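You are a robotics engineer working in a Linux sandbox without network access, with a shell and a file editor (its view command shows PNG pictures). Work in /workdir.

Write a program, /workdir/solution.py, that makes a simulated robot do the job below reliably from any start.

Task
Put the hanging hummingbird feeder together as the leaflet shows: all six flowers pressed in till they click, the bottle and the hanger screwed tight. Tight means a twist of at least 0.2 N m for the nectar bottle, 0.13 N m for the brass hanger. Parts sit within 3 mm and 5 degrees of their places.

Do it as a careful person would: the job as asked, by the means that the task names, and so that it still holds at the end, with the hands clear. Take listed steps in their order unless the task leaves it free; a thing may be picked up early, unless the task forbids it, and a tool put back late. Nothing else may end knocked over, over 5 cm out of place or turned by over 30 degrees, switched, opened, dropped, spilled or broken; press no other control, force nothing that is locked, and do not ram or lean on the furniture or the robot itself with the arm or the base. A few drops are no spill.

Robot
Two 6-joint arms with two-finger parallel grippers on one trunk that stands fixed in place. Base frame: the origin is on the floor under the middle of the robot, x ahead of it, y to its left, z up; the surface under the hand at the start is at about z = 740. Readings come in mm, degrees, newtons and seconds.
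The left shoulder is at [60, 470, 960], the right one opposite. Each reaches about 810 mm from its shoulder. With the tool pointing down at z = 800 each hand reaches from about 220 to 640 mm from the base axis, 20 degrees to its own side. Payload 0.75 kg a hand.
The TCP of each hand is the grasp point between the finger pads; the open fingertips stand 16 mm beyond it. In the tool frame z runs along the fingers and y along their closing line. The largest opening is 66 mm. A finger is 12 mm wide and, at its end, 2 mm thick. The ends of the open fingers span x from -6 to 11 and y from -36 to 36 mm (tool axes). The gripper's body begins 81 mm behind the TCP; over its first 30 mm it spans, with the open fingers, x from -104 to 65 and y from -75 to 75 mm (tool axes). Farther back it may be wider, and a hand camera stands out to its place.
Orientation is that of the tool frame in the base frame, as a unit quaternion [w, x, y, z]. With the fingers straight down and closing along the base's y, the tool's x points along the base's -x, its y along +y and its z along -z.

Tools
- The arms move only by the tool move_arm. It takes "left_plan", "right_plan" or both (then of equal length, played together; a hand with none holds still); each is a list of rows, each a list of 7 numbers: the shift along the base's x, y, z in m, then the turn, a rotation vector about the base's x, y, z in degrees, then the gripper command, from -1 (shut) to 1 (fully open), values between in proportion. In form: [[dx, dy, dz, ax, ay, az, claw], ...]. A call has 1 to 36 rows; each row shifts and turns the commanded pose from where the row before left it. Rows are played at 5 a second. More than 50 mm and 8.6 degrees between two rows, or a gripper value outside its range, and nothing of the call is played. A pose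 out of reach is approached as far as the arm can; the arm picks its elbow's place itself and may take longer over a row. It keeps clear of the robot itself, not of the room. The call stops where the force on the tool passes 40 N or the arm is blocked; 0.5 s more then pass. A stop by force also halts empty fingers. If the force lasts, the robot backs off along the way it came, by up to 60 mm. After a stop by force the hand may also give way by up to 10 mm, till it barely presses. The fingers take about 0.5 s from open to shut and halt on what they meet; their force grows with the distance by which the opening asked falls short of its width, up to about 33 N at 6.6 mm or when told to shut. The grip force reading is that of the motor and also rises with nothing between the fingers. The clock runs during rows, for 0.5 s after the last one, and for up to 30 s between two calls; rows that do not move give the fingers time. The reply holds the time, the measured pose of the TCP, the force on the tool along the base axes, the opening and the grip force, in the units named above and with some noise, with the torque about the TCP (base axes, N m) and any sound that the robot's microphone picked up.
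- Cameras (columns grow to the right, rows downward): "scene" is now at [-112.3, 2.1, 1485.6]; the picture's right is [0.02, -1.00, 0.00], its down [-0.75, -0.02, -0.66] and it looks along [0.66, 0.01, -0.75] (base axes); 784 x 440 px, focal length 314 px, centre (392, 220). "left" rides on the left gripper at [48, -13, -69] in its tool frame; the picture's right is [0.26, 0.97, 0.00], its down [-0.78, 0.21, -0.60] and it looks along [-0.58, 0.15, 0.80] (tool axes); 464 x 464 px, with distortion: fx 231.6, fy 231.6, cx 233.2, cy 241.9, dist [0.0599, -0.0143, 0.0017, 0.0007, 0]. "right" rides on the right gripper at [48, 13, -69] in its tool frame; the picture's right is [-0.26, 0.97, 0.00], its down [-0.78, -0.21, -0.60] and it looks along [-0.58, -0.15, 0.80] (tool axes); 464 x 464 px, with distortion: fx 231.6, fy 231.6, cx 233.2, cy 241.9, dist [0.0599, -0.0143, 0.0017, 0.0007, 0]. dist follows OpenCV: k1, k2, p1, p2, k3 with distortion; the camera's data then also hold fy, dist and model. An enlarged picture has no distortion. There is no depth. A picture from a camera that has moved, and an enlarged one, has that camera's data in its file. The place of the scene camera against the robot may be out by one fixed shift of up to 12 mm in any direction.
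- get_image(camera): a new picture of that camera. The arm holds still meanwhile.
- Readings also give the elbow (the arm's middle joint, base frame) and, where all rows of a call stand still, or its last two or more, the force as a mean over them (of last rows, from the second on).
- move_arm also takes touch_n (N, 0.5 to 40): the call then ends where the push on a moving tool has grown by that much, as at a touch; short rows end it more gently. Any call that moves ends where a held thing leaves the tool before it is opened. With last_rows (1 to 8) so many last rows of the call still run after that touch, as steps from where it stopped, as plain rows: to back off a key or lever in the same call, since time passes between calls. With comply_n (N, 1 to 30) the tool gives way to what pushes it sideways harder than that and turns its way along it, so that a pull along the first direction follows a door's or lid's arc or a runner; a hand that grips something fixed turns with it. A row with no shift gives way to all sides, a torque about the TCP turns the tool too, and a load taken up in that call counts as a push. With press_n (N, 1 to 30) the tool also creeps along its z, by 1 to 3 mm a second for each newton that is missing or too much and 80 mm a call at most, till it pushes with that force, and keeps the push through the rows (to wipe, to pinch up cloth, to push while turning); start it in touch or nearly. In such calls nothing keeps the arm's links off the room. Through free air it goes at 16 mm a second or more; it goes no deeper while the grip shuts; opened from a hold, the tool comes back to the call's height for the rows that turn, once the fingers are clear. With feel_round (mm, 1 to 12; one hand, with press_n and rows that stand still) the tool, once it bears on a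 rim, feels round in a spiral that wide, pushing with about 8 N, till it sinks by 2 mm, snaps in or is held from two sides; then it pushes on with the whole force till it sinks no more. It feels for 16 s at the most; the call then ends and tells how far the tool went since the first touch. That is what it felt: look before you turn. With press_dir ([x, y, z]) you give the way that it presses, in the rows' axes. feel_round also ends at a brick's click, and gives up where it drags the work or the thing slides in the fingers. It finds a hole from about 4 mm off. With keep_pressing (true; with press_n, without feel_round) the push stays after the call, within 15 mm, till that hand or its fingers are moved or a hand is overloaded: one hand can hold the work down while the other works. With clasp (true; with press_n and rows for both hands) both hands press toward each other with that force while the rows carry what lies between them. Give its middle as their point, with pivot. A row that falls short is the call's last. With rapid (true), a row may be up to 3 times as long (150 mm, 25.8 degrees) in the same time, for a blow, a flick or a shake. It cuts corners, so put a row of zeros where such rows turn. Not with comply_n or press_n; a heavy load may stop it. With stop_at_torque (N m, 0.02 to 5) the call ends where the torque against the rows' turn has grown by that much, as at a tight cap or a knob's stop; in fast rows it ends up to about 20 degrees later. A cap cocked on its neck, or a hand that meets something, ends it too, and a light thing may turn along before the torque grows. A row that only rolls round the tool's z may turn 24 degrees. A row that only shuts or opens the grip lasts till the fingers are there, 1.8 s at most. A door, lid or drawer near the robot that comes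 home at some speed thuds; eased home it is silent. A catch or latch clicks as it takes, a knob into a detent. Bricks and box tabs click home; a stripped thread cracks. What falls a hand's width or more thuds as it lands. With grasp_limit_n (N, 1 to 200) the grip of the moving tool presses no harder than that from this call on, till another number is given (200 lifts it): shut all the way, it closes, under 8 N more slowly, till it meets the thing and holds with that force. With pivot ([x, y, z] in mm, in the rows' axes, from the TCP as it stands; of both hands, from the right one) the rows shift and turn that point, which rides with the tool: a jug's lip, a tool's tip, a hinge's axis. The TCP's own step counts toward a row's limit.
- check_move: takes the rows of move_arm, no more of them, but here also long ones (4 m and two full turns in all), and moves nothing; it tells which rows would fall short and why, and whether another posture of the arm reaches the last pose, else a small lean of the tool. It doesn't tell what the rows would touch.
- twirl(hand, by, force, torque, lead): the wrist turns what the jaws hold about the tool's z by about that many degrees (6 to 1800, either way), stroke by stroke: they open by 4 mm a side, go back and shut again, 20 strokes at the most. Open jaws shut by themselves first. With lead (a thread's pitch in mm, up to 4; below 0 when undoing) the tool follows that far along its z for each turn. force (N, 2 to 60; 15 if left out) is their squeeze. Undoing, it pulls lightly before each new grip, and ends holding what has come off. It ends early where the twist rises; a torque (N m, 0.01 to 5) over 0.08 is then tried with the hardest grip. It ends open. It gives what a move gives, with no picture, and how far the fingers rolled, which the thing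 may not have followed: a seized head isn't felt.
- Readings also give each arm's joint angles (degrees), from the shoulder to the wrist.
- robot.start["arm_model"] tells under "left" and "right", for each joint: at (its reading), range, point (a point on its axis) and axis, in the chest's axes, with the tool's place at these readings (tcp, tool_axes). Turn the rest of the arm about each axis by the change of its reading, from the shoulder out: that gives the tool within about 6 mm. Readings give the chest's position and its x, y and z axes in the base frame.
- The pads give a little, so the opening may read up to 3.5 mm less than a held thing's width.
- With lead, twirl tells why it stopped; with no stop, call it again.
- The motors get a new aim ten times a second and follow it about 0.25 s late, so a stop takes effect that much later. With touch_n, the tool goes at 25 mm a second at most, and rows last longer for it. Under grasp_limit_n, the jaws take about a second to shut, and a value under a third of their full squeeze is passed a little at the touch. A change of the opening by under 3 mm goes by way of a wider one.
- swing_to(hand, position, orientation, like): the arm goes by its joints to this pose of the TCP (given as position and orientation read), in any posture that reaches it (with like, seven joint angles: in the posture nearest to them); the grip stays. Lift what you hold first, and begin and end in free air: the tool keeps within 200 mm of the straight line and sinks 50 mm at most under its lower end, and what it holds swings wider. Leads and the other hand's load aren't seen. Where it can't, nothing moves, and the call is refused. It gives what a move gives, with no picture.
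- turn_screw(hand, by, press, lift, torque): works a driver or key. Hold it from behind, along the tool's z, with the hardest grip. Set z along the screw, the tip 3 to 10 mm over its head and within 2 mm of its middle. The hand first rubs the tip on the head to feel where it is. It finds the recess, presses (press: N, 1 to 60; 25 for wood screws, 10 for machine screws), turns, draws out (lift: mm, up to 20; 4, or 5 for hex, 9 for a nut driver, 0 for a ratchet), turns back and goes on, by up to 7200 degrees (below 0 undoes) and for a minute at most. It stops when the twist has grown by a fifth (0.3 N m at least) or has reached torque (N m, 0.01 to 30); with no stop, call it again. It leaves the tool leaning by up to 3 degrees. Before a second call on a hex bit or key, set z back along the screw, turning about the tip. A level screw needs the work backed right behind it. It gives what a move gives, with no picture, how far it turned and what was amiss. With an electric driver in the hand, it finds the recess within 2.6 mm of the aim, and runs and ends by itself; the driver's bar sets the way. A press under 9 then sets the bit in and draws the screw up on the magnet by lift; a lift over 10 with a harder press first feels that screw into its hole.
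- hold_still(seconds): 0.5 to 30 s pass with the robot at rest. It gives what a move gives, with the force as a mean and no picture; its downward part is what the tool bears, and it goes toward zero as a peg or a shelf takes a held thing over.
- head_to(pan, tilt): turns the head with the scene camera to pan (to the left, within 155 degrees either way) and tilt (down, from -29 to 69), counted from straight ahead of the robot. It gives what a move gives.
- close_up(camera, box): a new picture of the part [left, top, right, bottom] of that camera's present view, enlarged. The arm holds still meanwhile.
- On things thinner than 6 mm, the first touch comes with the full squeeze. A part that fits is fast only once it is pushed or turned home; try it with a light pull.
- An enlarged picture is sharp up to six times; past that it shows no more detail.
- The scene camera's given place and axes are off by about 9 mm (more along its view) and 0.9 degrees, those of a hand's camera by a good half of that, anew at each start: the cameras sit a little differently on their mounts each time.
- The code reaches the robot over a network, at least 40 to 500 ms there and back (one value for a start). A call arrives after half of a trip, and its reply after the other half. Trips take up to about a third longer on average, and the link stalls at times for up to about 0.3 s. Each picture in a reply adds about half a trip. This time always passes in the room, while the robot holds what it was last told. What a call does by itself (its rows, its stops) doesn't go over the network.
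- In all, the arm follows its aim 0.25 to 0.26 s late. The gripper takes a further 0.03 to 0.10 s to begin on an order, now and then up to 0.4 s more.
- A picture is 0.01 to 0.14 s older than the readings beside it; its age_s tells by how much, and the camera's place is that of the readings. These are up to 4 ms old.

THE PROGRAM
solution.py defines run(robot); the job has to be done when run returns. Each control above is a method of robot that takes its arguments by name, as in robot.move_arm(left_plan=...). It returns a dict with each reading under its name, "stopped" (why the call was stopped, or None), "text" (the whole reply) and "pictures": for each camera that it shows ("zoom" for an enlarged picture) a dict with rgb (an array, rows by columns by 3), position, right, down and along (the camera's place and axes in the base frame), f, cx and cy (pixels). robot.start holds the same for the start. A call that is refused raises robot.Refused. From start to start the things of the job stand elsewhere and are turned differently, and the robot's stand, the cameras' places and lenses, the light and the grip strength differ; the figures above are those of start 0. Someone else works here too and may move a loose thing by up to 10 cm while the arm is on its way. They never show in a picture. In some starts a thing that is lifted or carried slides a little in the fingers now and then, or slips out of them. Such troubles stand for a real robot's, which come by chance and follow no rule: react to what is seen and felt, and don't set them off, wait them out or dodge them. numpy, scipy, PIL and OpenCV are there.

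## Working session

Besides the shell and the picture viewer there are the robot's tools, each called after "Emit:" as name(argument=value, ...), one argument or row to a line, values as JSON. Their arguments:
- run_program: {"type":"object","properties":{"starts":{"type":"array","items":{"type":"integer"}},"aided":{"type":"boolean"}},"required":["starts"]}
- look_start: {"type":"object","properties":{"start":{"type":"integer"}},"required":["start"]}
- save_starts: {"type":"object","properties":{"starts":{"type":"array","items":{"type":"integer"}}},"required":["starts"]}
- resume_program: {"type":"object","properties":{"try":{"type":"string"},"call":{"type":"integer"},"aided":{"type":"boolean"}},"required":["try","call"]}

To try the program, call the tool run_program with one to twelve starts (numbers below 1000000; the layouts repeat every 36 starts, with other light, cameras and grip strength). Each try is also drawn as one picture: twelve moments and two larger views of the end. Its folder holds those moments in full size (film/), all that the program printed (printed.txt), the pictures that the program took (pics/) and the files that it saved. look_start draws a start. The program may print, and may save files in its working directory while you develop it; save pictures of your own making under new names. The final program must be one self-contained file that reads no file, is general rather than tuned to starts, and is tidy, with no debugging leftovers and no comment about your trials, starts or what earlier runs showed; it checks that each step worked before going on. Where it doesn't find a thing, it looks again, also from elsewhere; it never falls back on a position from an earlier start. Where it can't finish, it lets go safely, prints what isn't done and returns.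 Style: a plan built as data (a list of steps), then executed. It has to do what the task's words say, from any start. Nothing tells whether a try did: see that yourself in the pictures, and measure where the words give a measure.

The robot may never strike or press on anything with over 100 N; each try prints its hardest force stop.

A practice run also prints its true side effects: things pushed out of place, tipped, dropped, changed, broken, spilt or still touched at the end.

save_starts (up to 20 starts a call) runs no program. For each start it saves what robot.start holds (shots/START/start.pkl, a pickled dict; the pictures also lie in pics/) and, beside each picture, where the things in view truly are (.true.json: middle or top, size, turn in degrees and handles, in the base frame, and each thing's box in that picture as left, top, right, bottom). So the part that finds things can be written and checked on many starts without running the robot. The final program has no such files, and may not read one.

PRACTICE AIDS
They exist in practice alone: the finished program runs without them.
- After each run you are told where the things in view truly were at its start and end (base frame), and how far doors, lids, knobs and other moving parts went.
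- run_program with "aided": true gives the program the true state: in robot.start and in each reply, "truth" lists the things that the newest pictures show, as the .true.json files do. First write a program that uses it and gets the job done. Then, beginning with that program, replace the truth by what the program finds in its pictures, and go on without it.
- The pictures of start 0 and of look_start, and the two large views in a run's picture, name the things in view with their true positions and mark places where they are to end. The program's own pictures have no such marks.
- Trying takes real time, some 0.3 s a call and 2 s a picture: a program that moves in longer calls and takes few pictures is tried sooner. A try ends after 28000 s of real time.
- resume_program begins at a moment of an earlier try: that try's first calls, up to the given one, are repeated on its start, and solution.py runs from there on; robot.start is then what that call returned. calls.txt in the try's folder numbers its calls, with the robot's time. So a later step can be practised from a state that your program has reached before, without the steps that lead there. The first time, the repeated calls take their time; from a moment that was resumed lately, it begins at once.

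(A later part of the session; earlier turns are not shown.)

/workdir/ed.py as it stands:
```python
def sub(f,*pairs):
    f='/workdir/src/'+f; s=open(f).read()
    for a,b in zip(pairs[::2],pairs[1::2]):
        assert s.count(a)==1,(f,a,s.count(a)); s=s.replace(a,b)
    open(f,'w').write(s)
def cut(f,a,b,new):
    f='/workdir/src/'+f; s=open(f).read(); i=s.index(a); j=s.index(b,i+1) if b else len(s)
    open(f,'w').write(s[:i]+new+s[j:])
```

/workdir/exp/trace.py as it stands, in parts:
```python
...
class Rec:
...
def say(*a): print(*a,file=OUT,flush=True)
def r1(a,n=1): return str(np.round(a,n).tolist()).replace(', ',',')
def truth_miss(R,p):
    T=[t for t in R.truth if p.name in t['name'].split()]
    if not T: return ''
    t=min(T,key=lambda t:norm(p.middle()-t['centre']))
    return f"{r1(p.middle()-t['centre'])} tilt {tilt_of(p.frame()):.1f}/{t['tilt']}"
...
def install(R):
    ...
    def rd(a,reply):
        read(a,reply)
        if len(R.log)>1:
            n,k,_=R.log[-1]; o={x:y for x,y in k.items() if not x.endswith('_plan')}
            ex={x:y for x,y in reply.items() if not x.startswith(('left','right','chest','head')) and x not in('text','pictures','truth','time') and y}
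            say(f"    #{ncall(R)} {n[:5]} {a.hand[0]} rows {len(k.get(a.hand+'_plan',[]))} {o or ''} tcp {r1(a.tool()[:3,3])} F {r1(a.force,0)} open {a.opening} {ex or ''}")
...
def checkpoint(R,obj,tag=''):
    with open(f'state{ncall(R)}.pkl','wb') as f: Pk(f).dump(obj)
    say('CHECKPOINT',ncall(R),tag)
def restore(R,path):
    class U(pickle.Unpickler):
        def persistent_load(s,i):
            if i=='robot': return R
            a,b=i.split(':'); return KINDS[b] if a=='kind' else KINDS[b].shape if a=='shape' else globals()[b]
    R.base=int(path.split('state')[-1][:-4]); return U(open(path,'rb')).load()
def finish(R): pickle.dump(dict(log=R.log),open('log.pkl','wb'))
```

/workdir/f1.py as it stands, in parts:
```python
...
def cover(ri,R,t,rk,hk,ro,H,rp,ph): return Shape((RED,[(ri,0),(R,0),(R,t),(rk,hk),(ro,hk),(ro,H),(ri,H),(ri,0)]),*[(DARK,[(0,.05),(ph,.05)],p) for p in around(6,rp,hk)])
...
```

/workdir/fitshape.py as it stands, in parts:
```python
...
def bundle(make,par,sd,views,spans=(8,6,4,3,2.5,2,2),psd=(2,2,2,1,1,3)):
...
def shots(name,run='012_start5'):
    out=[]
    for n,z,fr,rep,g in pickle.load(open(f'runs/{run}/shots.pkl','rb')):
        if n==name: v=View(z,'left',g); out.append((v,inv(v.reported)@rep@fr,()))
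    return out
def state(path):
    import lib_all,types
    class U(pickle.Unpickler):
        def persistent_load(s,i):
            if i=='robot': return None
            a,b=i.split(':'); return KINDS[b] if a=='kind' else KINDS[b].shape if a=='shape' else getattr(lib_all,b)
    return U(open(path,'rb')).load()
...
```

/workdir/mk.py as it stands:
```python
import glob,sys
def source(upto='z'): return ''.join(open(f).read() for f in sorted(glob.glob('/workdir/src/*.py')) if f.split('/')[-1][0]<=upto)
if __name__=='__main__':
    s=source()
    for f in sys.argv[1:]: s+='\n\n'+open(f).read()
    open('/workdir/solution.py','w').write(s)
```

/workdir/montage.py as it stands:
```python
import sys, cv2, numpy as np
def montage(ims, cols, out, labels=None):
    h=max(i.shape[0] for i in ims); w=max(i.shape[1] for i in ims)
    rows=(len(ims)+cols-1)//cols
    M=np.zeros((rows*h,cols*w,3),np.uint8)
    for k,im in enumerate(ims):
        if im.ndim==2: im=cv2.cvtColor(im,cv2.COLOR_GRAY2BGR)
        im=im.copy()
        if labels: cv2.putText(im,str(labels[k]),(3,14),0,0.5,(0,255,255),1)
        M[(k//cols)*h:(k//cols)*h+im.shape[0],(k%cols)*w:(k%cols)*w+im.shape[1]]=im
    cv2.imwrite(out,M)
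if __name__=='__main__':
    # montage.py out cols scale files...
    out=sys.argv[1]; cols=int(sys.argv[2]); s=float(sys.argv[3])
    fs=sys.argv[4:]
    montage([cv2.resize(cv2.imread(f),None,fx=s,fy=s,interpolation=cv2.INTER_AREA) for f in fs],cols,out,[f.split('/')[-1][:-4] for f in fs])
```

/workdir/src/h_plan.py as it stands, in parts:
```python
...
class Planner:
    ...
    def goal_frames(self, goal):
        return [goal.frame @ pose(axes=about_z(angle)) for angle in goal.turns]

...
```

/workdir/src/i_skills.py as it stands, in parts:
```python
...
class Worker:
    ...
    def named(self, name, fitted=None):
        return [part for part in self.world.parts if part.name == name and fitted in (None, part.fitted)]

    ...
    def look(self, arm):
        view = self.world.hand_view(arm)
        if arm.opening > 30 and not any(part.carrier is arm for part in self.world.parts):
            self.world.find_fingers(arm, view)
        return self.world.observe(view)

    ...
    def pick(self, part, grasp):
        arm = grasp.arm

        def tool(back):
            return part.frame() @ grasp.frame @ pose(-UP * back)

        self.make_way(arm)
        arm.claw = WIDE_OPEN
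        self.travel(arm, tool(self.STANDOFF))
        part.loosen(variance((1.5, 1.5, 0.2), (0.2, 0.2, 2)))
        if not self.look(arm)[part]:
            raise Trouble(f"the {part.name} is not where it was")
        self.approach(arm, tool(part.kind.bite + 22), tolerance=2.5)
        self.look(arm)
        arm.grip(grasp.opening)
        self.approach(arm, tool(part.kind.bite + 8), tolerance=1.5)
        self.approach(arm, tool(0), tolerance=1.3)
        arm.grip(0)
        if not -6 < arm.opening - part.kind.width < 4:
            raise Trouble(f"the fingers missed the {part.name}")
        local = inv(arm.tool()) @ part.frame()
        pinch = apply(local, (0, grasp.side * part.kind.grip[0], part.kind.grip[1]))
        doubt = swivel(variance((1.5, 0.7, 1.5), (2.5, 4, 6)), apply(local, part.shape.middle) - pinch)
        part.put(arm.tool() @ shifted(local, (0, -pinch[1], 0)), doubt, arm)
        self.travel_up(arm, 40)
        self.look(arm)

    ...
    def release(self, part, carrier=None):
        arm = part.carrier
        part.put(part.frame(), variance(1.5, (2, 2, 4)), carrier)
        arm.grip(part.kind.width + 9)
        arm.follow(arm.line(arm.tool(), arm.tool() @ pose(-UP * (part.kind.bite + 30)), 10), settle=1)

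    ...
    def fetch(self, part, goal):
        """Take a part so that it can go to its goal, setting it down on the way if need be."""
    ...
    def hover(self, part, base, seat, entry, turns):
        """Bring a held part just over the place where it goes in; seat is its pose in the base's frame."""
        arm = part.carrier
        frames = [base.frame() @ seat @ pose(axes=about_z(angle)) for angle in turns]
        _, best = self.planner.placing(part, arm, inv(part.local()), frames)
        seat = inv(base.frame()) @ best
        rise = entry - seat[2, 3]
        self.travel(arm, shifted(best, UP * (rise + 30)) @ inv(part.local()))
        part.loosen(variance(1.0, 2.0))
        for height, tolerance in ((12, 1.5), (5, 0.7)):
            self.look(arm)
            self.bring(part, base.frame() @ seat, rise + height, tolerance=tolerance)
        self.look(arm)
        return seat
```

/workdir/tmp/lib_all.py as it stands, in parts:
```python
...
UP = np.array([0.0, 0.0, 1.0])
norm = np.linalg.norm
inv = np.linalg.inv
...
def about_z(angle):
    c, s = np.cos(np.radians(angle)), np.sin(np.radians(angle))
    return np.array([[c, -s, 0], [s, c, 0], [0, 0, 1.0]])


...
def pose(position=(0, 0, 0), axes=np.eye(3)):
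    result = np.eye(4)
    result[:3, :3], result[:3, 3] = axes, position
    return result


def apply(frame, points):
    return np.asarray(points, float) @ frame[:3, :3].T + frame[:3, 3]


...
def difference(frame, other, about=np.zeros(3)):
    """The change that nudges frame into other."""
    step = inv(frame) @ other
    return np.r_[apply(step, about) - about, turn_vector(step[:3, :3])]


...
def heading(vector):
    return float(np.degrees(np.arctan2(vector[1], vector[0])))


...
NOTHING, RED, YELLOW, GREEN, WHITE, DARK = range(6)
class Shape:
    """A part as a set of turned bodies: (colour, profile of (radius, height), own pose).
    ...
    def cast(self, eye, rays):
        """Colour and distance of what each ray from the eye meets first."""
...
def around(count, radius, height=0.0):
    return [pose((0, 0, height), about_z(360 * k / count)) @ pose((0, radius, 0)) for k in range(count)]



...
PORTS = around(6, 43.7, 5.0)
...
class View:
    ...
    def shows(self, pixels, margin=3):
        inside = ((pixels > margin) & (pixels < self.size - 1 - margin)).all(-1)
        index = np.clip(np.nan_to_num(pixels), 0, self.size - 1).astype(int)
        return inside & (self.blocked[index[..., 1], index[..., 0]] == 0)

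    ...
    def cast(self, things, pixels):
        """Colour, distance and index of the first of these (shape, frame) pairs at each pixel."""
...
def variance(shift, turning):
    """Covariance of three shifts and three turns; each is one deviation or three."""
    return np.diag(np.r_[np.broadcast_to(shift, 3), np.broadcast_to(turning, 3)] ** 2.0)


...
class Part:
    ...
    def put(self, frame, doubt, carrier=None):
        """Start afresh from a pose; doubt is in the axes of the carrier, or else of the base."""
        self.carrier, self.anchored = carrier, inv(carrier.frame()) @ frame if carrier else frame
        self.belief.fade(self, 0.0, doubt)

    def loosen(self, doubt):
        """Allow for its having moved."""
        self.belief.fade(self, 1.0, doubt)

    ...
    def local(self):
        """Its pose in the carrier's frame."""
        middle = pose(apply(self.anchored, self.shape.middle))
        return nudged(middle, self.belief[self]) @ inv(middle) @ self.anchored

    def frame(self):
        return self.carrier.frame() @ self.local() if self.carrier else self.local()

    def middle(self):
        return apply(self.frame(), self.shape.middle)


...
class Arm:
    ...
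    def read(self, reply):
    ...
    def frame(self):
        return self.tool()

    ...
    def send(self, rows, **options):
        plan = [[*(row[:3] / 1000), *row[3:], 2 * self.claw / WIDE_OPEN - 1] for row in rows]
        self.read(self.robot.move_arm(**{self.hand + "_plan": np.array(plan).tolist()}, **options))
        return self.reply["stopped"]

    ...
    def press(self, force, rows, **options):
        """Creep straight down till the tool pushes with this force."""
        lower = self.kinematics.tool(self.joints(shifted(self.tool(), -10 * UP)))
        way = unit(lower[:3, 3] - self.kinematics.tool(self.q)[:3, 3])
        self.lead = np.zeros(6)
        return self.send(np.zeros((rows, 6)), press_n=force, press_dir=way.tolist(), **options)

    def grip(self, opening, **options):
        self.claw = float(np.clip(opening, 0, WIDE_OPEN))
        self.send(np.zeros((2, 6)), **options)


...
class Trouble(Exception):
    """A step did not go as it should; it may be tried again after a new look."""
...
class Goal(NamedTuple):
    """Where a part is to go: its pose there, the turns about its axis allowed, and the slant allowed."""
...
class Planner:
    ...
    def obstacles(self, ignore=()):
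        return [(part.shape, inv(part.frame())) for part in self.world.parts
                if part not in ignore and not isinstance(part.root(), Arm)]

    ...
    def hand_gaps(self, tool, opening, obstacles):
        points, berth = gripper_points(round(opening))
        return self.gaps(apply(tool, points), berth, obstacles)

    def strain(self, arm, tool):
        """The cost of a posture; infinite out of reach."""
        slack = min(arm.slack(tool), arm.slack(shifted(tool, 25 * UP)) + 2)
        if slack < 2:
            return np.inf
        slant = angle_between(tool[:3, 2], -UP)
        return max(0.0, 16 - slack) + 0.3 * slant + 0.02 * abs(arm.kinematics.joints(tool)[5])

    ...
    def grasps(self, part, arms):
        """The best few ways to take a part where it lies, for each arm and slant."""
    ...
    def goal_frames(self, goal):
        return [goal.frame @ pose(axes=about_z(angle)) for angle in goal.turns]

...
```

View /workdir/tmp/m.png

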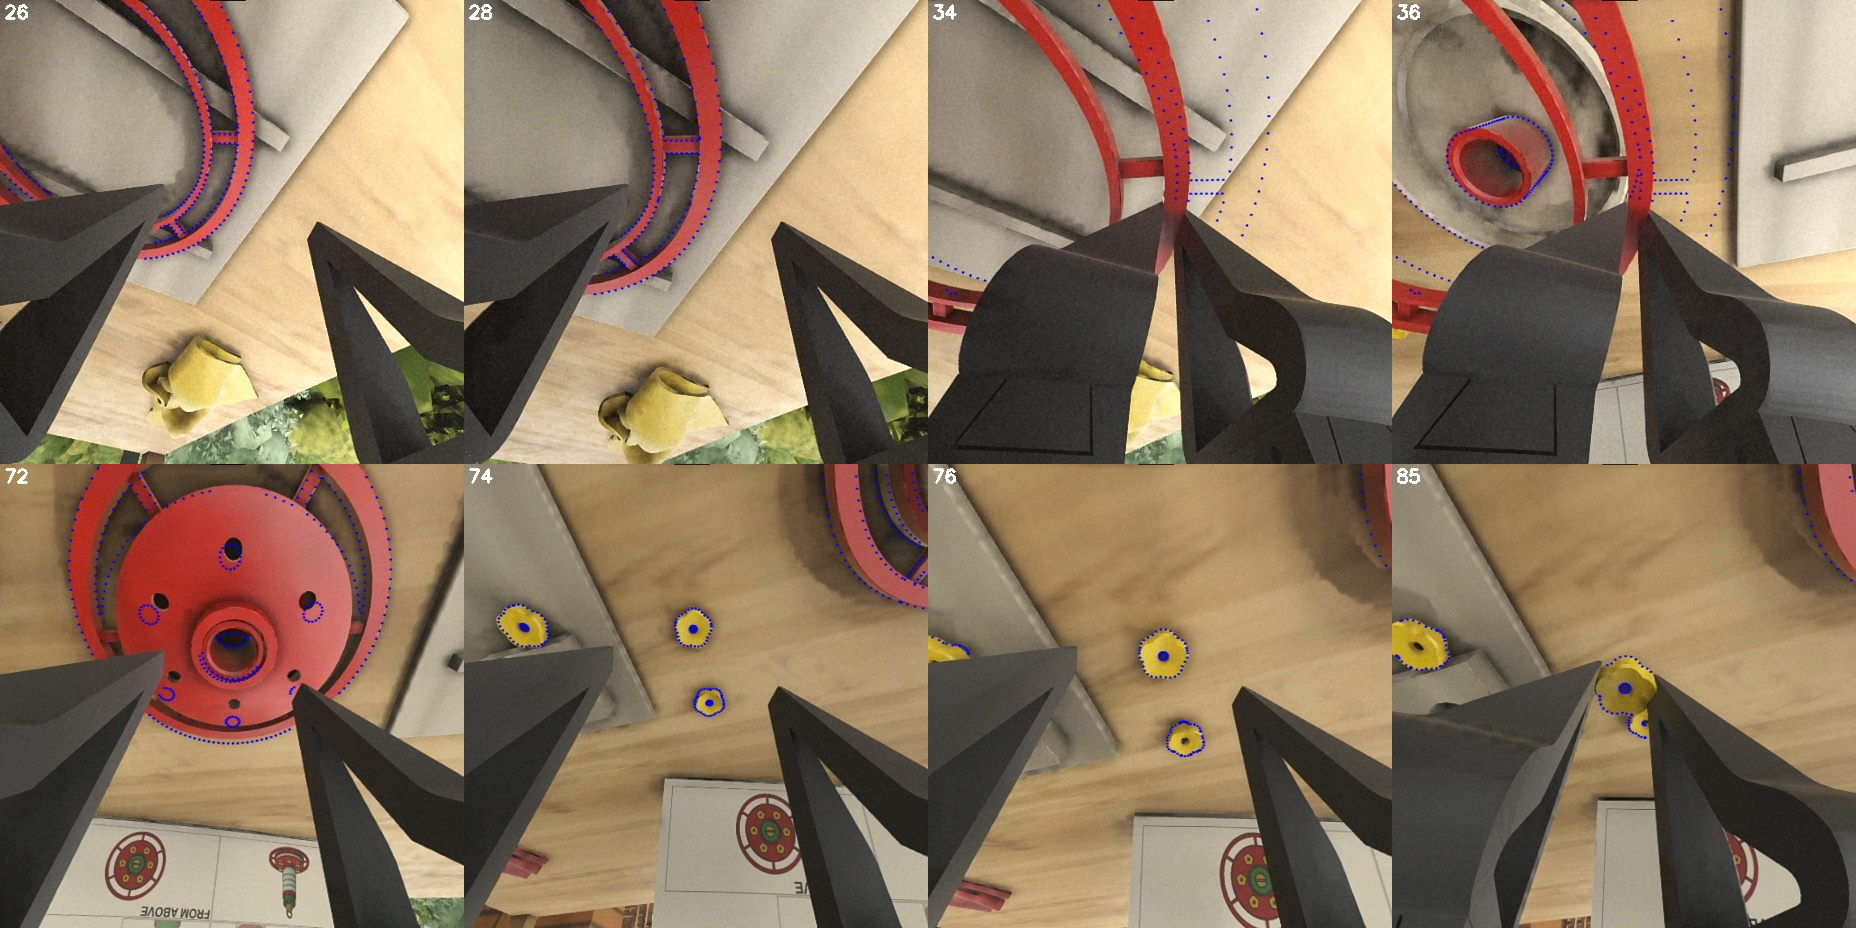

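```bash
cd /workdir && python3 - <<'E'
from ed import *
sub('i_skills.py','pinch = apply(local, (0, grasp.side * part.kind.grip[0], part.kind.grip[1]))','pinch = apply(local, about_z(grasp.spin) @ (0, grasp.side * part.kind.grip[0], part.kind.grip[1]))')
s=open('exp/trace.py').read()
s=s.replace("if not x.endswith('_plan')}","if not x.endswith('_plan') and x not in('press_dir','hand')}")
s+='''
def tr(R,*names):
    return ' | '.join(f"{t['name'].split()[-1][:3]} {r1(t['centre'],0)} y{t['yaw']:.0f} t{t['tilt']}" for t in R.truth if any(n in t['name'].split() for n in names))
def extra(R): return ' '.join(l for l in R.log[-1][2]['text'].split('\\n') if not l.startswith(('left_','right_','left j','right j','chest','head','time','truth')))[:400]
'''
open('exp/trace.py','w').write(s)
E
cat > exp/x6.py <<'E'
def run(robot):
    R=Rec(robot); install(R); w=restore(R,'/workdir/runs/013_start5/state72.pkl')
    def rel(p,base,seat): say('rel',r1(difference(base.frame()@seat,p.frame())),'|',truth_miss(R,p),'|',extra(R) if R.log[-1][0]!='get_image' else '')
    try:
        basin=w.named('basin')[0]; cover=w.named('cover')[0]; a=w.arms[0]
        cover.put(basin.frame()@pose(UP*32,about_z(heading(cover.local()[:3,0]))),variance((.7,.7,.3),(.3,.3,3)),basin); w.look(a)
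        for k,p in enumerate(sorted(w.named('flower'),key=lambda p:norm(p.middle()-(60,470,740)))[:3]):
            z=PORTS[2*k]@pose(-UP*10.5)
            w.fetch(p,Goal(cover.frame()@z,slant=25)); a=p.carrier
            seat=w.hover(p,cover,z,5,range(0,360,15)); rel(p,cover,seat); checkpoint(R,w,'flower')
            if k==0:
                a.press(4,8); rel(p,cover,seat)
                a.press(8,10,feel_round=3); rel(p,cover,seat)
            if k==1: a.press(15,10,feel_round=3); rel(p,cover,seat)
            if k==2: a.press(25,2,feel_round=4); rel(p,cover,seat)
            for f in (12,22): a.press(f,8); rel(p,cover,seat)
            w.release(p,cover); p.fitted=True; p.put(cover.frame()@seat,variance((.5,.5,2),(2,2,10)),cover); w.look(a); rel(p,cover,seat)
        p=w.named('bottle')[0]; w.fetch(p,Goal(basin.frame()@pose(UP*37.5),slant=1)); a=p.carrier
        seat=w.hover(p,basin,pose(UP*37.5),48,range(0,360,15)); rel(p,basin,seat); checkpoint(R,w,'bottle')
        a.press(8,8,feel_round=3); rel(p,basin,seat); w.look(a); rel(p,basin,seat); checkpoint(R,w,'bottle in'); say(tr(R,'bottle','basin','cover'))
        for k in range(4):
            a.read(R.twirl(hand=a.hand,by=300,lead=3,force=15)); say(extra(R)); say(tr(R,'bottle','basin','cover'))
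    except Exception: say(traceback.format_exc())
    finish(R)
E
python3 mk.py exp/trace.py exp/x6.py
```

```text
(no output)
```

Emit:
resume_program(
  try="runs/013_start5",
  call=72,
  aided=true,
)

```text
start 5: the program ran to its end; ended at 143 s after 11 calls; force stops 0; side effects: feeder flower is still touched; picture: runs/014_start5/film.png
truly, at the start (base frame, mm): feeder basin middle [418.0, 384.0, 764.0], turned 7.0 degrees; perch ring middle [402.0, 635.0, 763.0], turned -89.0 degrees; feeder cover middle [362.0, 96.0, 758.0], turned -90.0 degrees; ant moat middle [353.0, 219.0, 753.0], turned 162.0 degrees; feeder flower middle [460.0, -114.0, 749.0], turned -167.0 degrees; feeder flower middle [455.0, 125.0, 758.0], turned 41.0 degrees; feeder flower middle [418.0, -98.0, 749.0], turned 130.0 degrees; feeder flower middle [482.0, 218.0, 749.0], turned 176.0 degrees; feeder flower middle [540.0, 215.0, 749.0], turned 145.0 degrees; feeder flower middle [245.0, -56.0, 749.0], turned -101.0 degrees; nectar bottle middle [268.0, 360.0, 821.0], turned -165.0 degrees; brass hanger middle [546.0, 10.0, 770.0], turned -118.0 degrees; right feeder parts board middle [418.0, 46.0, 752.0], turned -90.0 degrees; left feeder parts board middle [402.0, 635.0, 749.0], turned -89.0 degrees
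truly, at the end (base frame, mm): feeder basin middle [418.0, 384.0, 764.0], turned 7.0 degrees; perch ring middle [419.0, 383.0, 756.0], turned -123.0 degrees; feeder cover middle [418.0, 385.0, 781.0], turned -64.0 degrees; ant moat middle [353.0, 219.0, 753.0], turned 162.0 degrees; feeder flower middle [460.0, -114.0, 749.0], turned -167.0 degrees; feeder flower middle [455.0, 125.0, 758.0], turned 41.0 degrees; feeder flower middle [418.0, -98.0, 749.0], turned 130.0 degrees; feeder flower middle [482.0, 220.0, 787.0], turned 175.0 degrees; feeder flower middle [540.0, 215.0, 749.0], turned 145.0 degrees; feeder flower middle [245.0, -56.0, 749.0], turned -101.0 degrees; nectar bottle middle [268.0, 360.0, 821.0], turned -165.0 degrees; brass hanger middle [546.0, 10.0, 770.0], turned -118.0 degrees; right feeder parts board middle [418.0, 46.0, 752.0], turned -90.0 degrees; feeder leaflet middle [790.0, 313.0, 873.0], turned -109.0 degrees; red sock middle [645.0, -149.0, 742.0], its own corners (two of the hem, then the upper outer ends) [[502.0, -117.0, 744.0], [639.0, -216.0, 742.0], [797.0, -138.0, 743.0], [767.0, -86.0, 745.0]], the middle of its top edge [616.0, -145.0, 741.0], 100% lying open; red sock middle [645.0, -153.0, 748.0], its own corners (two of the hem, then the upper outer ends) [[503.0, -121.0, 752.0], [639.0, -219.0, 748.0], [796.0, -141.0, 751.0], [768.0, -93.0, 756.0]], the middle of its top edge [616.0, -149.0, 746.0], 100% lying open
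```

```bash
cd /workdir && tail -22 runs/014_start5/trace.txt | cut -c1-160 | grep -v '^  File\|^    [a-z~]' ; python3 - <<'E'
from ed import *
sub('i_skills.py','''        frames = [base.frame() @ seat @ pose(axes=about_z(angle)) for angle in turns]
''','''        frames = [base.frame() @ seat @ pose(UP * 4, about_z(angle)) for angle in turns]
''','''        seat = inv(base.frame()) @ best
''','''        if best is None:
            raise Trouble(f"the {part.name} cannot be brought to its place as it is held")
        best = best @ pose(-4 * UP)
        seat = inv(base.frame()) @ best
''')
E
python3 mk.py exp/trace.py exp/x6.py
```

```text
    #76 move_ l rows 5  tcp [484.4,215.7,793.5] F [2.0,-0.0,1.0] open 65.5 
  look#77 l FLO FLO
       flo [-0.7,0.3,-0.0] tilt 0.2/0 | flo [-0.4,0.3,-0.4] tilt 0.2/0
    #78 move_ l rows 2  tcp [483.9,215.7,791.6] F [1.0,-1.0,1.0] open 33.6 
    #79 move_ l rows 3  tcp [482.9,217.6,779.5] F [1.0,-1.0,1.0] open 33.6 
    #80 move_ l rows 3  tcp [483.5,217.8,767.1] F [2.0,-1.0,1.0] open 33.6 
    #81 move_ l rows 2  tcp [483.5,218.5,766.6] F [1.0,-1.0,4.0] open 21.0 
    #82 move_ l rows 5  tcp [483.0,219.4,804.1] F [-1.0,1.0,-2.0] open 21.0 
  look#83 l rin FLO FLO FLO*
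       flo [-0.8,0.2,-0.0] tilt 0.2/0 | flo [-0.5,-0.1,-0.4] tilt 3.3/1
hover flower cover    @83 cpu 4
Traceback (most recent call last):
ValueError: matmul: Input operand 1 does not have enough dimensions (has 0, gufunc core with signature (n?,k),(k,m?)->(n?,m?) requires 1)
```

Emit:
resume_program(
  try="runs/013_start5",
  call=72,
  aided=true,
)

```text
start 5: the program ran to its end; ended at 164 s after 24 calls; force stops 1, the hardest at 40 N; side effects: none; picture: runs/015_start5/film.png
truly, at the start (base frame, mm): feeder basin middle [418.0, 384.0, 764.0], turned 7.0 degrees; perch ring middle [402.0, 635.0, 763.0], turned -89.0 degrees; feeder cover middle [362.0, 96.0, 758.0], turned -90.0 degrees; ant moat middle [353.0, 219.0, 753.0], turned 162.0 degrees; feeder flower middle [460.0, -114.0, 749.0], turned -167.0 degrees; feeder flower middle [455.0, 125.0, 758.0], turned 41.0 degrees; feeder flower middle [418.0, -98.0, 749.0], turned 130.0 degrees; feeder flower middle [482.0, 218.0, 749.0], turned 176.0 degrees; feeder flower middle [540.0, 215.0, 749.0], turned 145.0 degrees; feeder flower middle [245.0, -56.0, 749.0], turned -101.0 degrees; nectar bottle middle [268.0, 360.0, 821.0], turned -165.0 degrees; brass hanger middle [546.0, 10.0, 770.0], turned -118.0 degrees; right feeder parts board middle [418.0, 46.0, 752.0], turned -90.0 degrees; left feeder parts board middle [402.0, 635.0, 749.0], turned -89.0 degrees
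truly, at the end (base frame, mm): feeder basin middle [419.0, 384.0, 764.0], turned 7.0 degrees; perch ring middle [419.0, 383.0, 756.0], turned -123.0 degrees; feeder cover middle [419.0, 384.0, 781.0], turned -71.0 degrees; ant moat middle [353.0, 219.0, 753.0], turned 162.0 degrees; feeder flower middle [460.0, -114.0, 749.0], turned -167.0 degrees; feeder flower middle [455.0, 125.0, 758.0], turned 41.0 degrees; feeder flower middle [418.0, -98.0, 749.0], turned 130.0 degrees; feeder flower middle [404.0, 425.0, 776.0], turned 173.0 degrees; feeder flower middle [540.0, 215.0, 749.0], turned 145.0 degrees; feeder flower middle [245.0, -56.0, 749.0], turned -101.0 degrees; nectar bottle middle [268.0, 360.0, 821.0], turned -165.0 degrees; brass hanger middle [546.0, 10.0, 770.0], turned -118.0 degrees; left feeder parts board middle [402.0, 635.0, 749.0], turned -89.0 degrees; feeder leaflet middle [790.0, 313.0, 873.0], turned -109.0 degrees; right feeder parts board middle [418.0, 46.0, 752.0], turned -90.0 degrees
```

```bash
cd /workdir; sed -n '/^hover flo/,$p' runs/015_start5/trace.txt | cut -c1-420; python3 - <<'E'
from dv import *
import glob
f=sorted(glob.glob('runs/015_start5/look*.jpg'))[-3:]
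montage([cv2.imread(x) for x in f],3,'tmp/m.png')
E
```

```text
hover flower cover    @83 cpu 4
    #84 move_ l rows 14  tcp [403.1,420.7,843.1] F [1.0,-0.0,1.0] open 21.0 
  look#85 l RIN bas COV FLO*
       rin [1.5,0.8,0.3] tilt 1.1/0 | bas [1.2,0.9,0.3] tilt 0.2/0 | cov [0.2,0.6,0.6] tilt 0.5/0 | flo [1.3,0.5,0.6] tilt 2.4/3
    #86 move_ l rows 4  tcp [402.7,422.6,816.1] F [-2.0,-0.0,1.0] open 21.0 
  look#87 l RIN bas COV FLO*
       rin [1.3,0.8,0.4] tilt 1.0/0 | bas [1.1,1.0,0.3] tilt 0.2/0 | cov [-0.0,0.8,0.6] tilt 0.6/0 | flo [1.1,0.4,0.3] tilt 0.7/5
    #88 move_ l rows 3  tcp [402.5,424.2,810.7] F [-3.0,-0.0,0.0] open 21.0 
  look#89 l RIN bas COV FLO*
       rin [1.3,0.7,0.4] tilt 1.0/0 | bas [1.1,1.0,0.3] tilt 0.2/0 | cov [-0.1,0.8,0.6] tilt 0.6/0 | flo [1.7,-0.0,0.2] tilt 0.9/6
rel [0.4,0.7,17.0,0.1,-1.3,0.7] | [1.7,-0.0,0.2] tilt 0.9/6 | 
CHECKPOINT 89 flower
    #90 move_ l rows 8 {'press_n': 4} tcp [404.7,424.3,799.4] F [0.0,-1.0,1.0] open 21.0 
rel [2.7,0.7,5.7,-0.0,-1.6,0.6] | [0.8,-0.1,1.0] tilt 1.1/6 | 
    #91 move_ l rows 10 {'press_n': 8, 'feel_round': 3} tcp [405.5,423.8,793.9] F [-3.0,0.0,6.0] open 21.0 {'stopped': 'stopped in row 7 (left hand): it sank and bears again, or is held from two sides; the commanded pose is now the measured one', 'the left tool went since the first touch': [0.1, -0.2, -0.6], 'heard': 'snap', 'stopped in row 7 (left hand)': 'it sank and bears again, or is held from two sides; the comm
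rel [3.7,0.3,0.2,-0.1,-1.8,0.6] | [0.7,0.4,0.4] tilt 1.3/3 | the left tool went since the first touch: [0.1, -0.2, -0.6] heard: snap stopped in row 7 (left hand): it sank and bears again, or is held from two sides; the commanded pose is now the measured one
    #92 move_ l rows 8 {'press_n': 12} tcp [406.7,423.9,793.8] F [-5.0,0.0,15.0] open 21.0 
rel [5.1,0.5,0.1,-0.1,-2.1,0.6] | [1.0,0.5,0.3] tilt 1.6/2 | 
    #93 move_ l rows 8 {'press_n': 22} tcp [407.4,423.9,793.6] F [-8.0,0.0,26.0] open 21.0 
rel [5.9,0.6,-0.1,-0.0,-2.4,0.5] | [0.8,0.5,0.0] tilt 1.9/1 | 
release flower cover @93 cpu 6
    #94 move_ l rows 2  tcp [408.8,424.2,792.2] F [2.0,1.0,6.0] open 33.4 {'stopped': 'stopped in row 1 (left hand): the force on the tool passed its limit at 40 N (the readings are from after the stop); the commanded pose is now the measured one', 'stops so far': '1, the hardest at 40 N', 'stopped in row 1 (left hand)': 'the force on the tool passed its limit at 40 N (the readings are from after the stop); the comma
    #95 move_ l rows 5  tcp [409.0,422.1,822.3] F [-1.0,-0.0,-2.0] open 30.9 {'stops so far': '1, the hardest at 40 N'}
  look#96 l RIN bas cov FLO
       rin [1.4,0.7,0.4] tilt 1.0/0 | bas [0.2,1.0,0.3] tilt 0.3/0 | cov [-0.8,1.9,0.5] tilt 0.7/0 | flo [-2.3,1.1,6.8] tilt 2.0/0
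rel [1.6,0.4,6.6,-1.6,0.8,-1.4] | [-2.3,1.1,6.8] tilt 2.0/0 | 
fetch flower  @96 cpu 7
TROUBLE the flower is out of reach
Traceback (most recent call last):
  File "solution.py", line 1543, in run
    w.fetch(p,Goal(cover.frame()@z,slant=25)); a=p.carrier
    ~~~~~~~^^^^^^^^^^^^^^^^^^^^^^^^^^^^^^^^^^
  File "solution.py", line 1506, in g
    try: return f(self,*a,**k)
                ~^^^^^^^^^^^^^
  File "solution.py", line 1430, in fetch
    raise Trouble(f"the {part.name} is out of reach")
<run_path>.Trouble: the flower is out of reach
```

View /workdir/tmp/m.png

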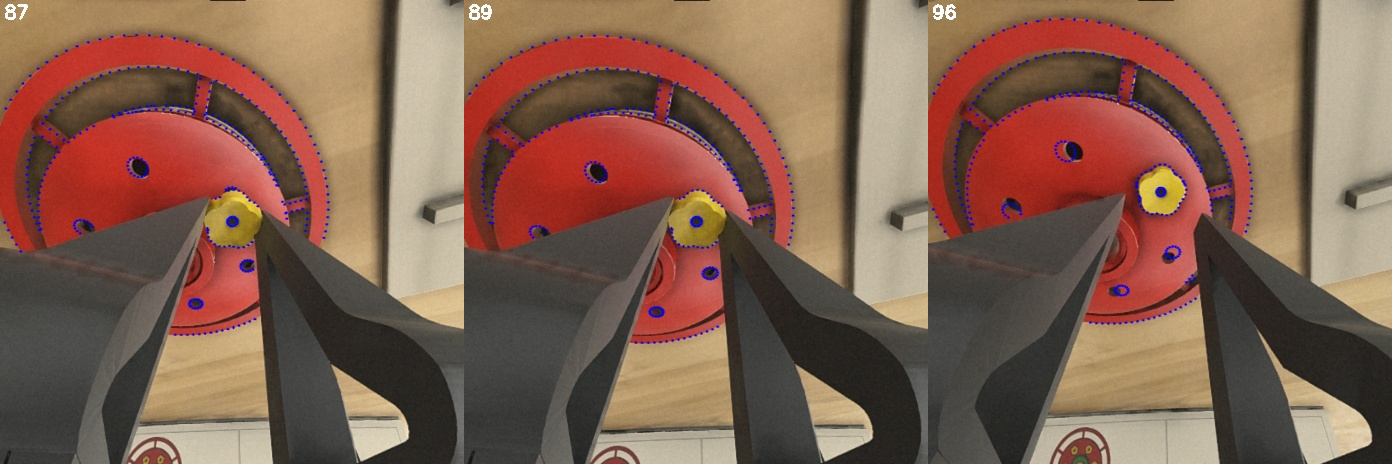

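```bash
cd /workdir && python3 - <<'E'
from ed import *
sub('h_plan.py','return [goal.frame @ pose(axes=about_z(angle)) for angle in goal.turns]','return [goal.frame @ pose(UP * 4, about_z(angle)) for angle in goal.turns]')
s=open('exp/trace.py').read()
s=s.replace("""ex={x:y for x,y in reply.items() if not x.startswith(('left','right','chest','head')) and x not in('text','pictures','truth','time') and y}""","""ex=extra(R)""")
s=s.replace("if not l.startswith(('left_','right_','left j','right j','chest','head','time','truth')))[:400]","if not l.startswith(('left_','right_','left j','right j','chest','head','time','truth','stops so'))).replace('; the commanded pose is now the measured one','').replace('the left tool went since the first touch','went').replace(' (left hand)','')[:300]")
open('exp/trace.py','w').write(s)
s=open('exp/x6.py').read()
a=s.index("            if k==0:"); b=s.index("            w.release")
s=s[:a]+"            a.press(10,16,feel_round=3); rel(p,cover,seat); cover.loosen(variance((.3,.3,0),(0,0,4)))\n"+s[b:]
s=s.replace("[:3]):","[:2]):\n            a.send(np.zeros((1,6)),grasp_limit_n=(14,200)[k])").replace(",'|',extra(R) if R.log[-1][0]!='get_image' else '')",")").replace("say(extra(R)); ","").replace("PORTS[2*k]","PORTS[2*k+1]")
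open('exp/x6.py','w').write(s)
E
python3 mk.py exp/trace.py exp/x6.py
```

```text
(no output)
```

Emit:
resume_program(
  try="runs/013_start5",
  call=72,
  aided=true,
)

```text
start 5: the program ran to its end; ended at 164 s after 26 calls; force stops 0; side effects: none; picture: runs/016_start5/film.png
truly, at the start (base frame, mm): feeder basin middle [418.0, 384.0, 764.0], turned 7.0 degrees; perch ring middle [402.0, 635.0, 763.0], turned -89.0 degrees; feeder cover middle [362.0, 96.0, 758.0], turned -90.0 degrees; ant moat middle [353.0, 219.0, 753.0], turned 162.0 degrees; feeder flower middle [460.0, -114.0, 749.0], turned -167.0 degrees; feeder flower middle [455.0, 125.0, 758.0], turned 41.0 degrees; feeder flower middle [418.0, -98.0, 749.0], turned 130.0 degrees; feeder flower middle [482.0, 218.0, 749.0], turned 176.0 degrees; feeder flower middle [540.0, 215.0, 749.0], turned 145.0 degrees; feeder flower middle [245.0, -56.0, 749.0], turned -101.0 degrees; nectar bottle middle [268.0, 360.0, 821.0], turned -165.0 degrees; brass hanger middle [546.0, 10.0, 770.0], turned -118.0 degrees; right feeder parts board middle [418.0, 46.0, 752.0], turned -90.0 degrees; left feeder parts board middle [402.0, 635.0, 749.0], turned -89.0 degrees
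truly, at the end (base frame, mm): feeder basin middle [419.0, 384.0, 764.0], turned 7.0 degrees; perch ring middle [419.0, 383.0, 756.0], turned -123.0 degrees; feeder cover middle [418.0, 384.0, 781.0], turned -70.0 degrees; ant moat middle [353.0, 219.0, 753.0], turned 162.0 degrees; feeder flower middle [460.0, -114.0, 749.0], turned -167.0 degrees; feeder flower middle [455.0, 125.0, 758.0], turned 41.0 degrees; feeder flower middle [418.0, -98.0, 749.0], turned 130.0 degrees; feeder flower middle [375.0, 391.0, 776.0], turned -176.0 degrees; feeder flower middle [540.0, 215.0, 749.0], turned 145.0 degrees; feeder flower middle [245.0, -56.0, 749.0], turned -101.0 degrees; nectar bottle middle [268.0, 360.0, 821.0], turned -165.0 degrees; brass hanger middle [546.0, 10.0, 770.0], turned -118.0 degrees; left feeder parts board middle [402.0, 635.0, 749.0], turned -89.0 degrees; right feeder parts board middle [418.0, 46.0, 752.0], turned -90.0 degrees; feeder leaflet middle [790.0, 313.0, 873.0], turned -109.0 degrees
```

```bash
cd /workdir; cat runs/016_start5/trace.txt | cut -c1-330 | sed 's/rin \[[^|]*| //; s/bas \[[^|]*| //' | grep -v 'move_ l rows [0-9]*  tcp.*open \(6[0-9]\|3[0-9]\)\.[0-9] $'
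```

```text
  look#73 l RIN bas COV
       cov [0.1,0.6,0.7] tilt 0.3/0
    #74 move_ l rows 1 {'grasp_limit_n': 14} tcp [417.7,384.1,841.5] F [0.0,1.0,-4.0] open 54.6 
fetch flower  @74 cpu 1
pick flower left spin 330 slant 0 cost 1 @74 cpu 2
  look#76 l rin bas FLO FLO FLO
       flo [-0.0,0.3,-0.4] tilt 0.1/0
  look#78 l FLO FLO
       flo [-0.6,0.3,-0.0] tilt 0.2/0 | flo [-0.3,0.3,-0.4] tilt 0.2/0
    #83 move_ l rows 2  tcp [484.0,216.0,766.1] F [0.0,-0.0,4.0] open 21.2 
    #84 move_ l rows 5  tcp [485.6,214.3,804.1] F [0.0,-0.0,-1.0] open 21.2 
  look#85 l FLO FLO FLO*
       flo [-0.7,0.2,-0.0] tilt 0.2/0 | flo [0.3,-0.0,-0.2] tilt 5.2/0
hover flower cover    @85 cpu 3
    #86 move_ l rows 14  tcp [379.6,385.6,842.5] F [0.0,1.0,2.0] open 21.2 
  look#87 l RIN bas COV FLO*
       cov [-0.1,0.4,0.7] tilt 0.4/0 | flo [1.7,0.2,-0.1] tilt 2.7/5
    #88 move_ l rows 4  tcp [377.9,388.6,815.9] F [-2.0,0.0,0.0] open 21.2 
  look#89 l RIN bas COV FLO*
       cov [-0.4,0.5,0.7] tilt 0.5/0 | flo [2.4,0.9,-0.1] tilt 1.1/7
    #90 move_ l rows 3  tcp [377.5,387.9,807.1] F [-4.0,2.0,1.0] open 21.2 
    #91 move_ l rows 3  tcp [380.1,388.0,807.3] F [-3.0,2.0,0.0] open 21.2 
    #92 move_ l rows 3  tcp [379.4,387.6,807.4] F [-2.0,1.0,0.0] open 21.2 
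  look#93 l RIN bas COV FLO*
       cov [-0.5,0.6,0.7] tilt 0.5/0 | flo [1.5,0.0,0.2] tilt 0.3/9
rel [0.5,-0.1,14.9,0.0,-0.3,0.0] | [1.5,0.0,0.2] tilt 0.3/9
CHECKPOINT 93 flower
    #94 move_ l rows 16 {'press_n': 10, 'feel_round': 3} tcp [382.1,387.1,792.4] F [-3.0,-0.0,6.0] open 21.2 went: [-0.2, 0.0, -1.1] heard: snap stopped in row 11: it sank and bears again, or is held from two sides
rel [3.0,-1.5,0.0,-0.1,-0.5,-0.2] | [2.1,0.2,0.3] tilt 0.2/3
release flower cover @94 cpu 5
  look#97 l RIN bas COV FLO
       cov [-0.3,1.0,0.7] tilt 0.5/0 | flo [0.3,1.2,2.8] tilt 0.5/0
rel [0.7,-0.3,2.4,-0.6,-0.2,-1.5] | [0.3,1.2,2.8] tilt 0.5/0
    #98 move_ l rows 1 {'grasp_limit_n': 200} tcp [385.9,387.9,822.6] F [-1.0,1.0,-2.0] open 31.3 
fetch flower  @98 cpu 5
TROUBLE the flower is out of reach
Traceback (most recent call last):
  File "solution.py", line 1544, in run
    w.fetch(p,Goal(cover.frame()@z,slant=25)); a=p.carrier
    ~~~~~~~^^^^^^^^^^^^^^^^^^^^^^^^^^^^^^^^^^
  File "solution.py", line 1506, in g
    try: return f(self,*a,**k)
                ~^^^^^^^^^^^^^
  File "solution.py", line 1430, in fetch
    raise Trouble(f"the {part.name} is out of reach")
<run_path>.Trouble: the flower is out of reach
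```

```bash
cd /workdir && cat > f4.py <<'E'
from fitshape import *
w=state('runs/016_start5/state93.pkl'); W=w.world; P=w.planner
cover=w.named('cover')[0]; print([ (p.middle().round(),type(p.carrier).__name__) for p in w.named('flower')])
p=sorted(w.named('flower'),key=lambda p:norm(p.middle()-(540,215,749)))[0]
G=P.grasps(p,w.arms); print([(g.arm.hand,g.slant,round(g.cost)) for g in G])
g=G[0]
for k in (1,3):
  print([ (round(P.strain(g.arm,f@g.frame),0),P.hand_gaps(f@g.frame,30,P.obstacles([p])).min().round(1)) for f in P.goal_frames(Goal(cover.frame()@PORTS[k]@pose(-UP*10.5)))][::2])
def fl(pr,pc,z0,z1,H,rc,rb,rs,rh,zh): return Shape((YELLOW,[(0,0),(2.7,0),(rs,1.5),(rs,z0),(0,z0)]),*[(YELLOW,[(0,z0),(rb,z0),(pr,z1),(rc,H),(0,H)],q) for q in around(5,pc)],(DARK,[(0,zh),(rh,zh)]))
import fitshape
old=fitshape.visible
def sil(v,sh,fr,others=()):
    sp,Pp,uv,n,ok=old(v,sh,fr,others); c=[v.cast([(sh,fr)],uv+s*n)[0] for s in(-.3,.3)]
    return sp,Pp,uv,n,(c[0]!=c[1])&v.shows(uv,5)
fitshape.visible=sil
im,ch=bundle(fl,dict(pr=6.2,pc=5.2,z0=10.5,z1=17,H=18,rc=5.3,rb=6.2,rs=3.7,rh=2,zh=15),dict(H=.1),shots('flower'),spans=(9,8,6,5,4,3,2.5,2,2),psd=(1,1,.5,.5,.5,3)); print(ch)
montage([cv2.resize(i[50:420,50:420],None,fx=1.7,fy=1.7,interpolation=cv2.INTER_CUBIC) for i in im],3,'tmp/m.png')
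E
python3 f4.py
```

```text
[(array([418., -96., 749.]), 'NoneType'), (array([539., 215., 749.]), 'NoneType'), (array([247., -54., 749.]), 'NoneType'), (array([ 459., -112.,  749.]), 'NoneType'), (array([454., 127., 758.]), 'NoneType'), (array([374., 389., 791.]), 'Arm')]
[('left', 0.0, 3), ('left', 12.0, 5), ('left', -12.0, 6), ('left', 24.0, 9), ('left', -24.0, 10), ('left', 34.0, 13), ('left', -34.0, 13), ('left', 42.0, 16), ('left', 49.0, 26), ('left', -42.0, 31)]
[(np.float64(1.0), np.float64(5.2)), (np.float64(2.0), np.float64(-0.1)), (np.float64(2.0), np.float64(0.4)), (np.float64(3.0), np.float64(-0.2)), (np.float64(8.0), np.float64(0.2)), (inf, np.float64(-1.6)), (np.float64(3.0), np.float64(-3.7)), (np.float64(2.0), np.float64(-0.2)), (np.float64(2.0), np.float64(0.4)), (np.float64(1.0), np.float64(-0.1)), (np.float64(1.0), np.float64(2.1)), (np.float64(0.0), np.float64(5.2))]
[(np.float64(12.0), np.float64(5.2)), (np.float64(15.0), np.float64(-0.1)), (np.float64(3.0), np.float64(0.4)), (np.float64(2.0), np.float64(-0.2)), (np.float64(2.0), np.float64(5.2)), (np.float64(1.0), np.float64(5.2)), (np.float64(0.0), np.float64(5.2)), (np.float64(0.0), np.float64(-0.2)), (np.float64(1.0), np.float64(0.4)), (np.float64(2.0), np.float64(-0.1)), (np.float64(2.0), np.float64(5.2)), (np.float64(3.0), np.float64(5.2))]
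pr=6.52±0.03 pc=5.22±0.03 z0=10.38±0.10 z1=16.67±0.09 H=17.94±0.07 rc=5.47±0.06 rb=6.25±0.04 rs=3.54±0.06 rh=2.03±0.02 zh=13.55±0.08
[[ 0.06 -0.16 -0.2  -0.02  0.12 -0.5 ]
 [ 0.01 -0.78 -0.35 -0.03  0.13 -0.52]
 [-0.19 -0.21  0.25  0.2  -0.11 -0.55]]
```

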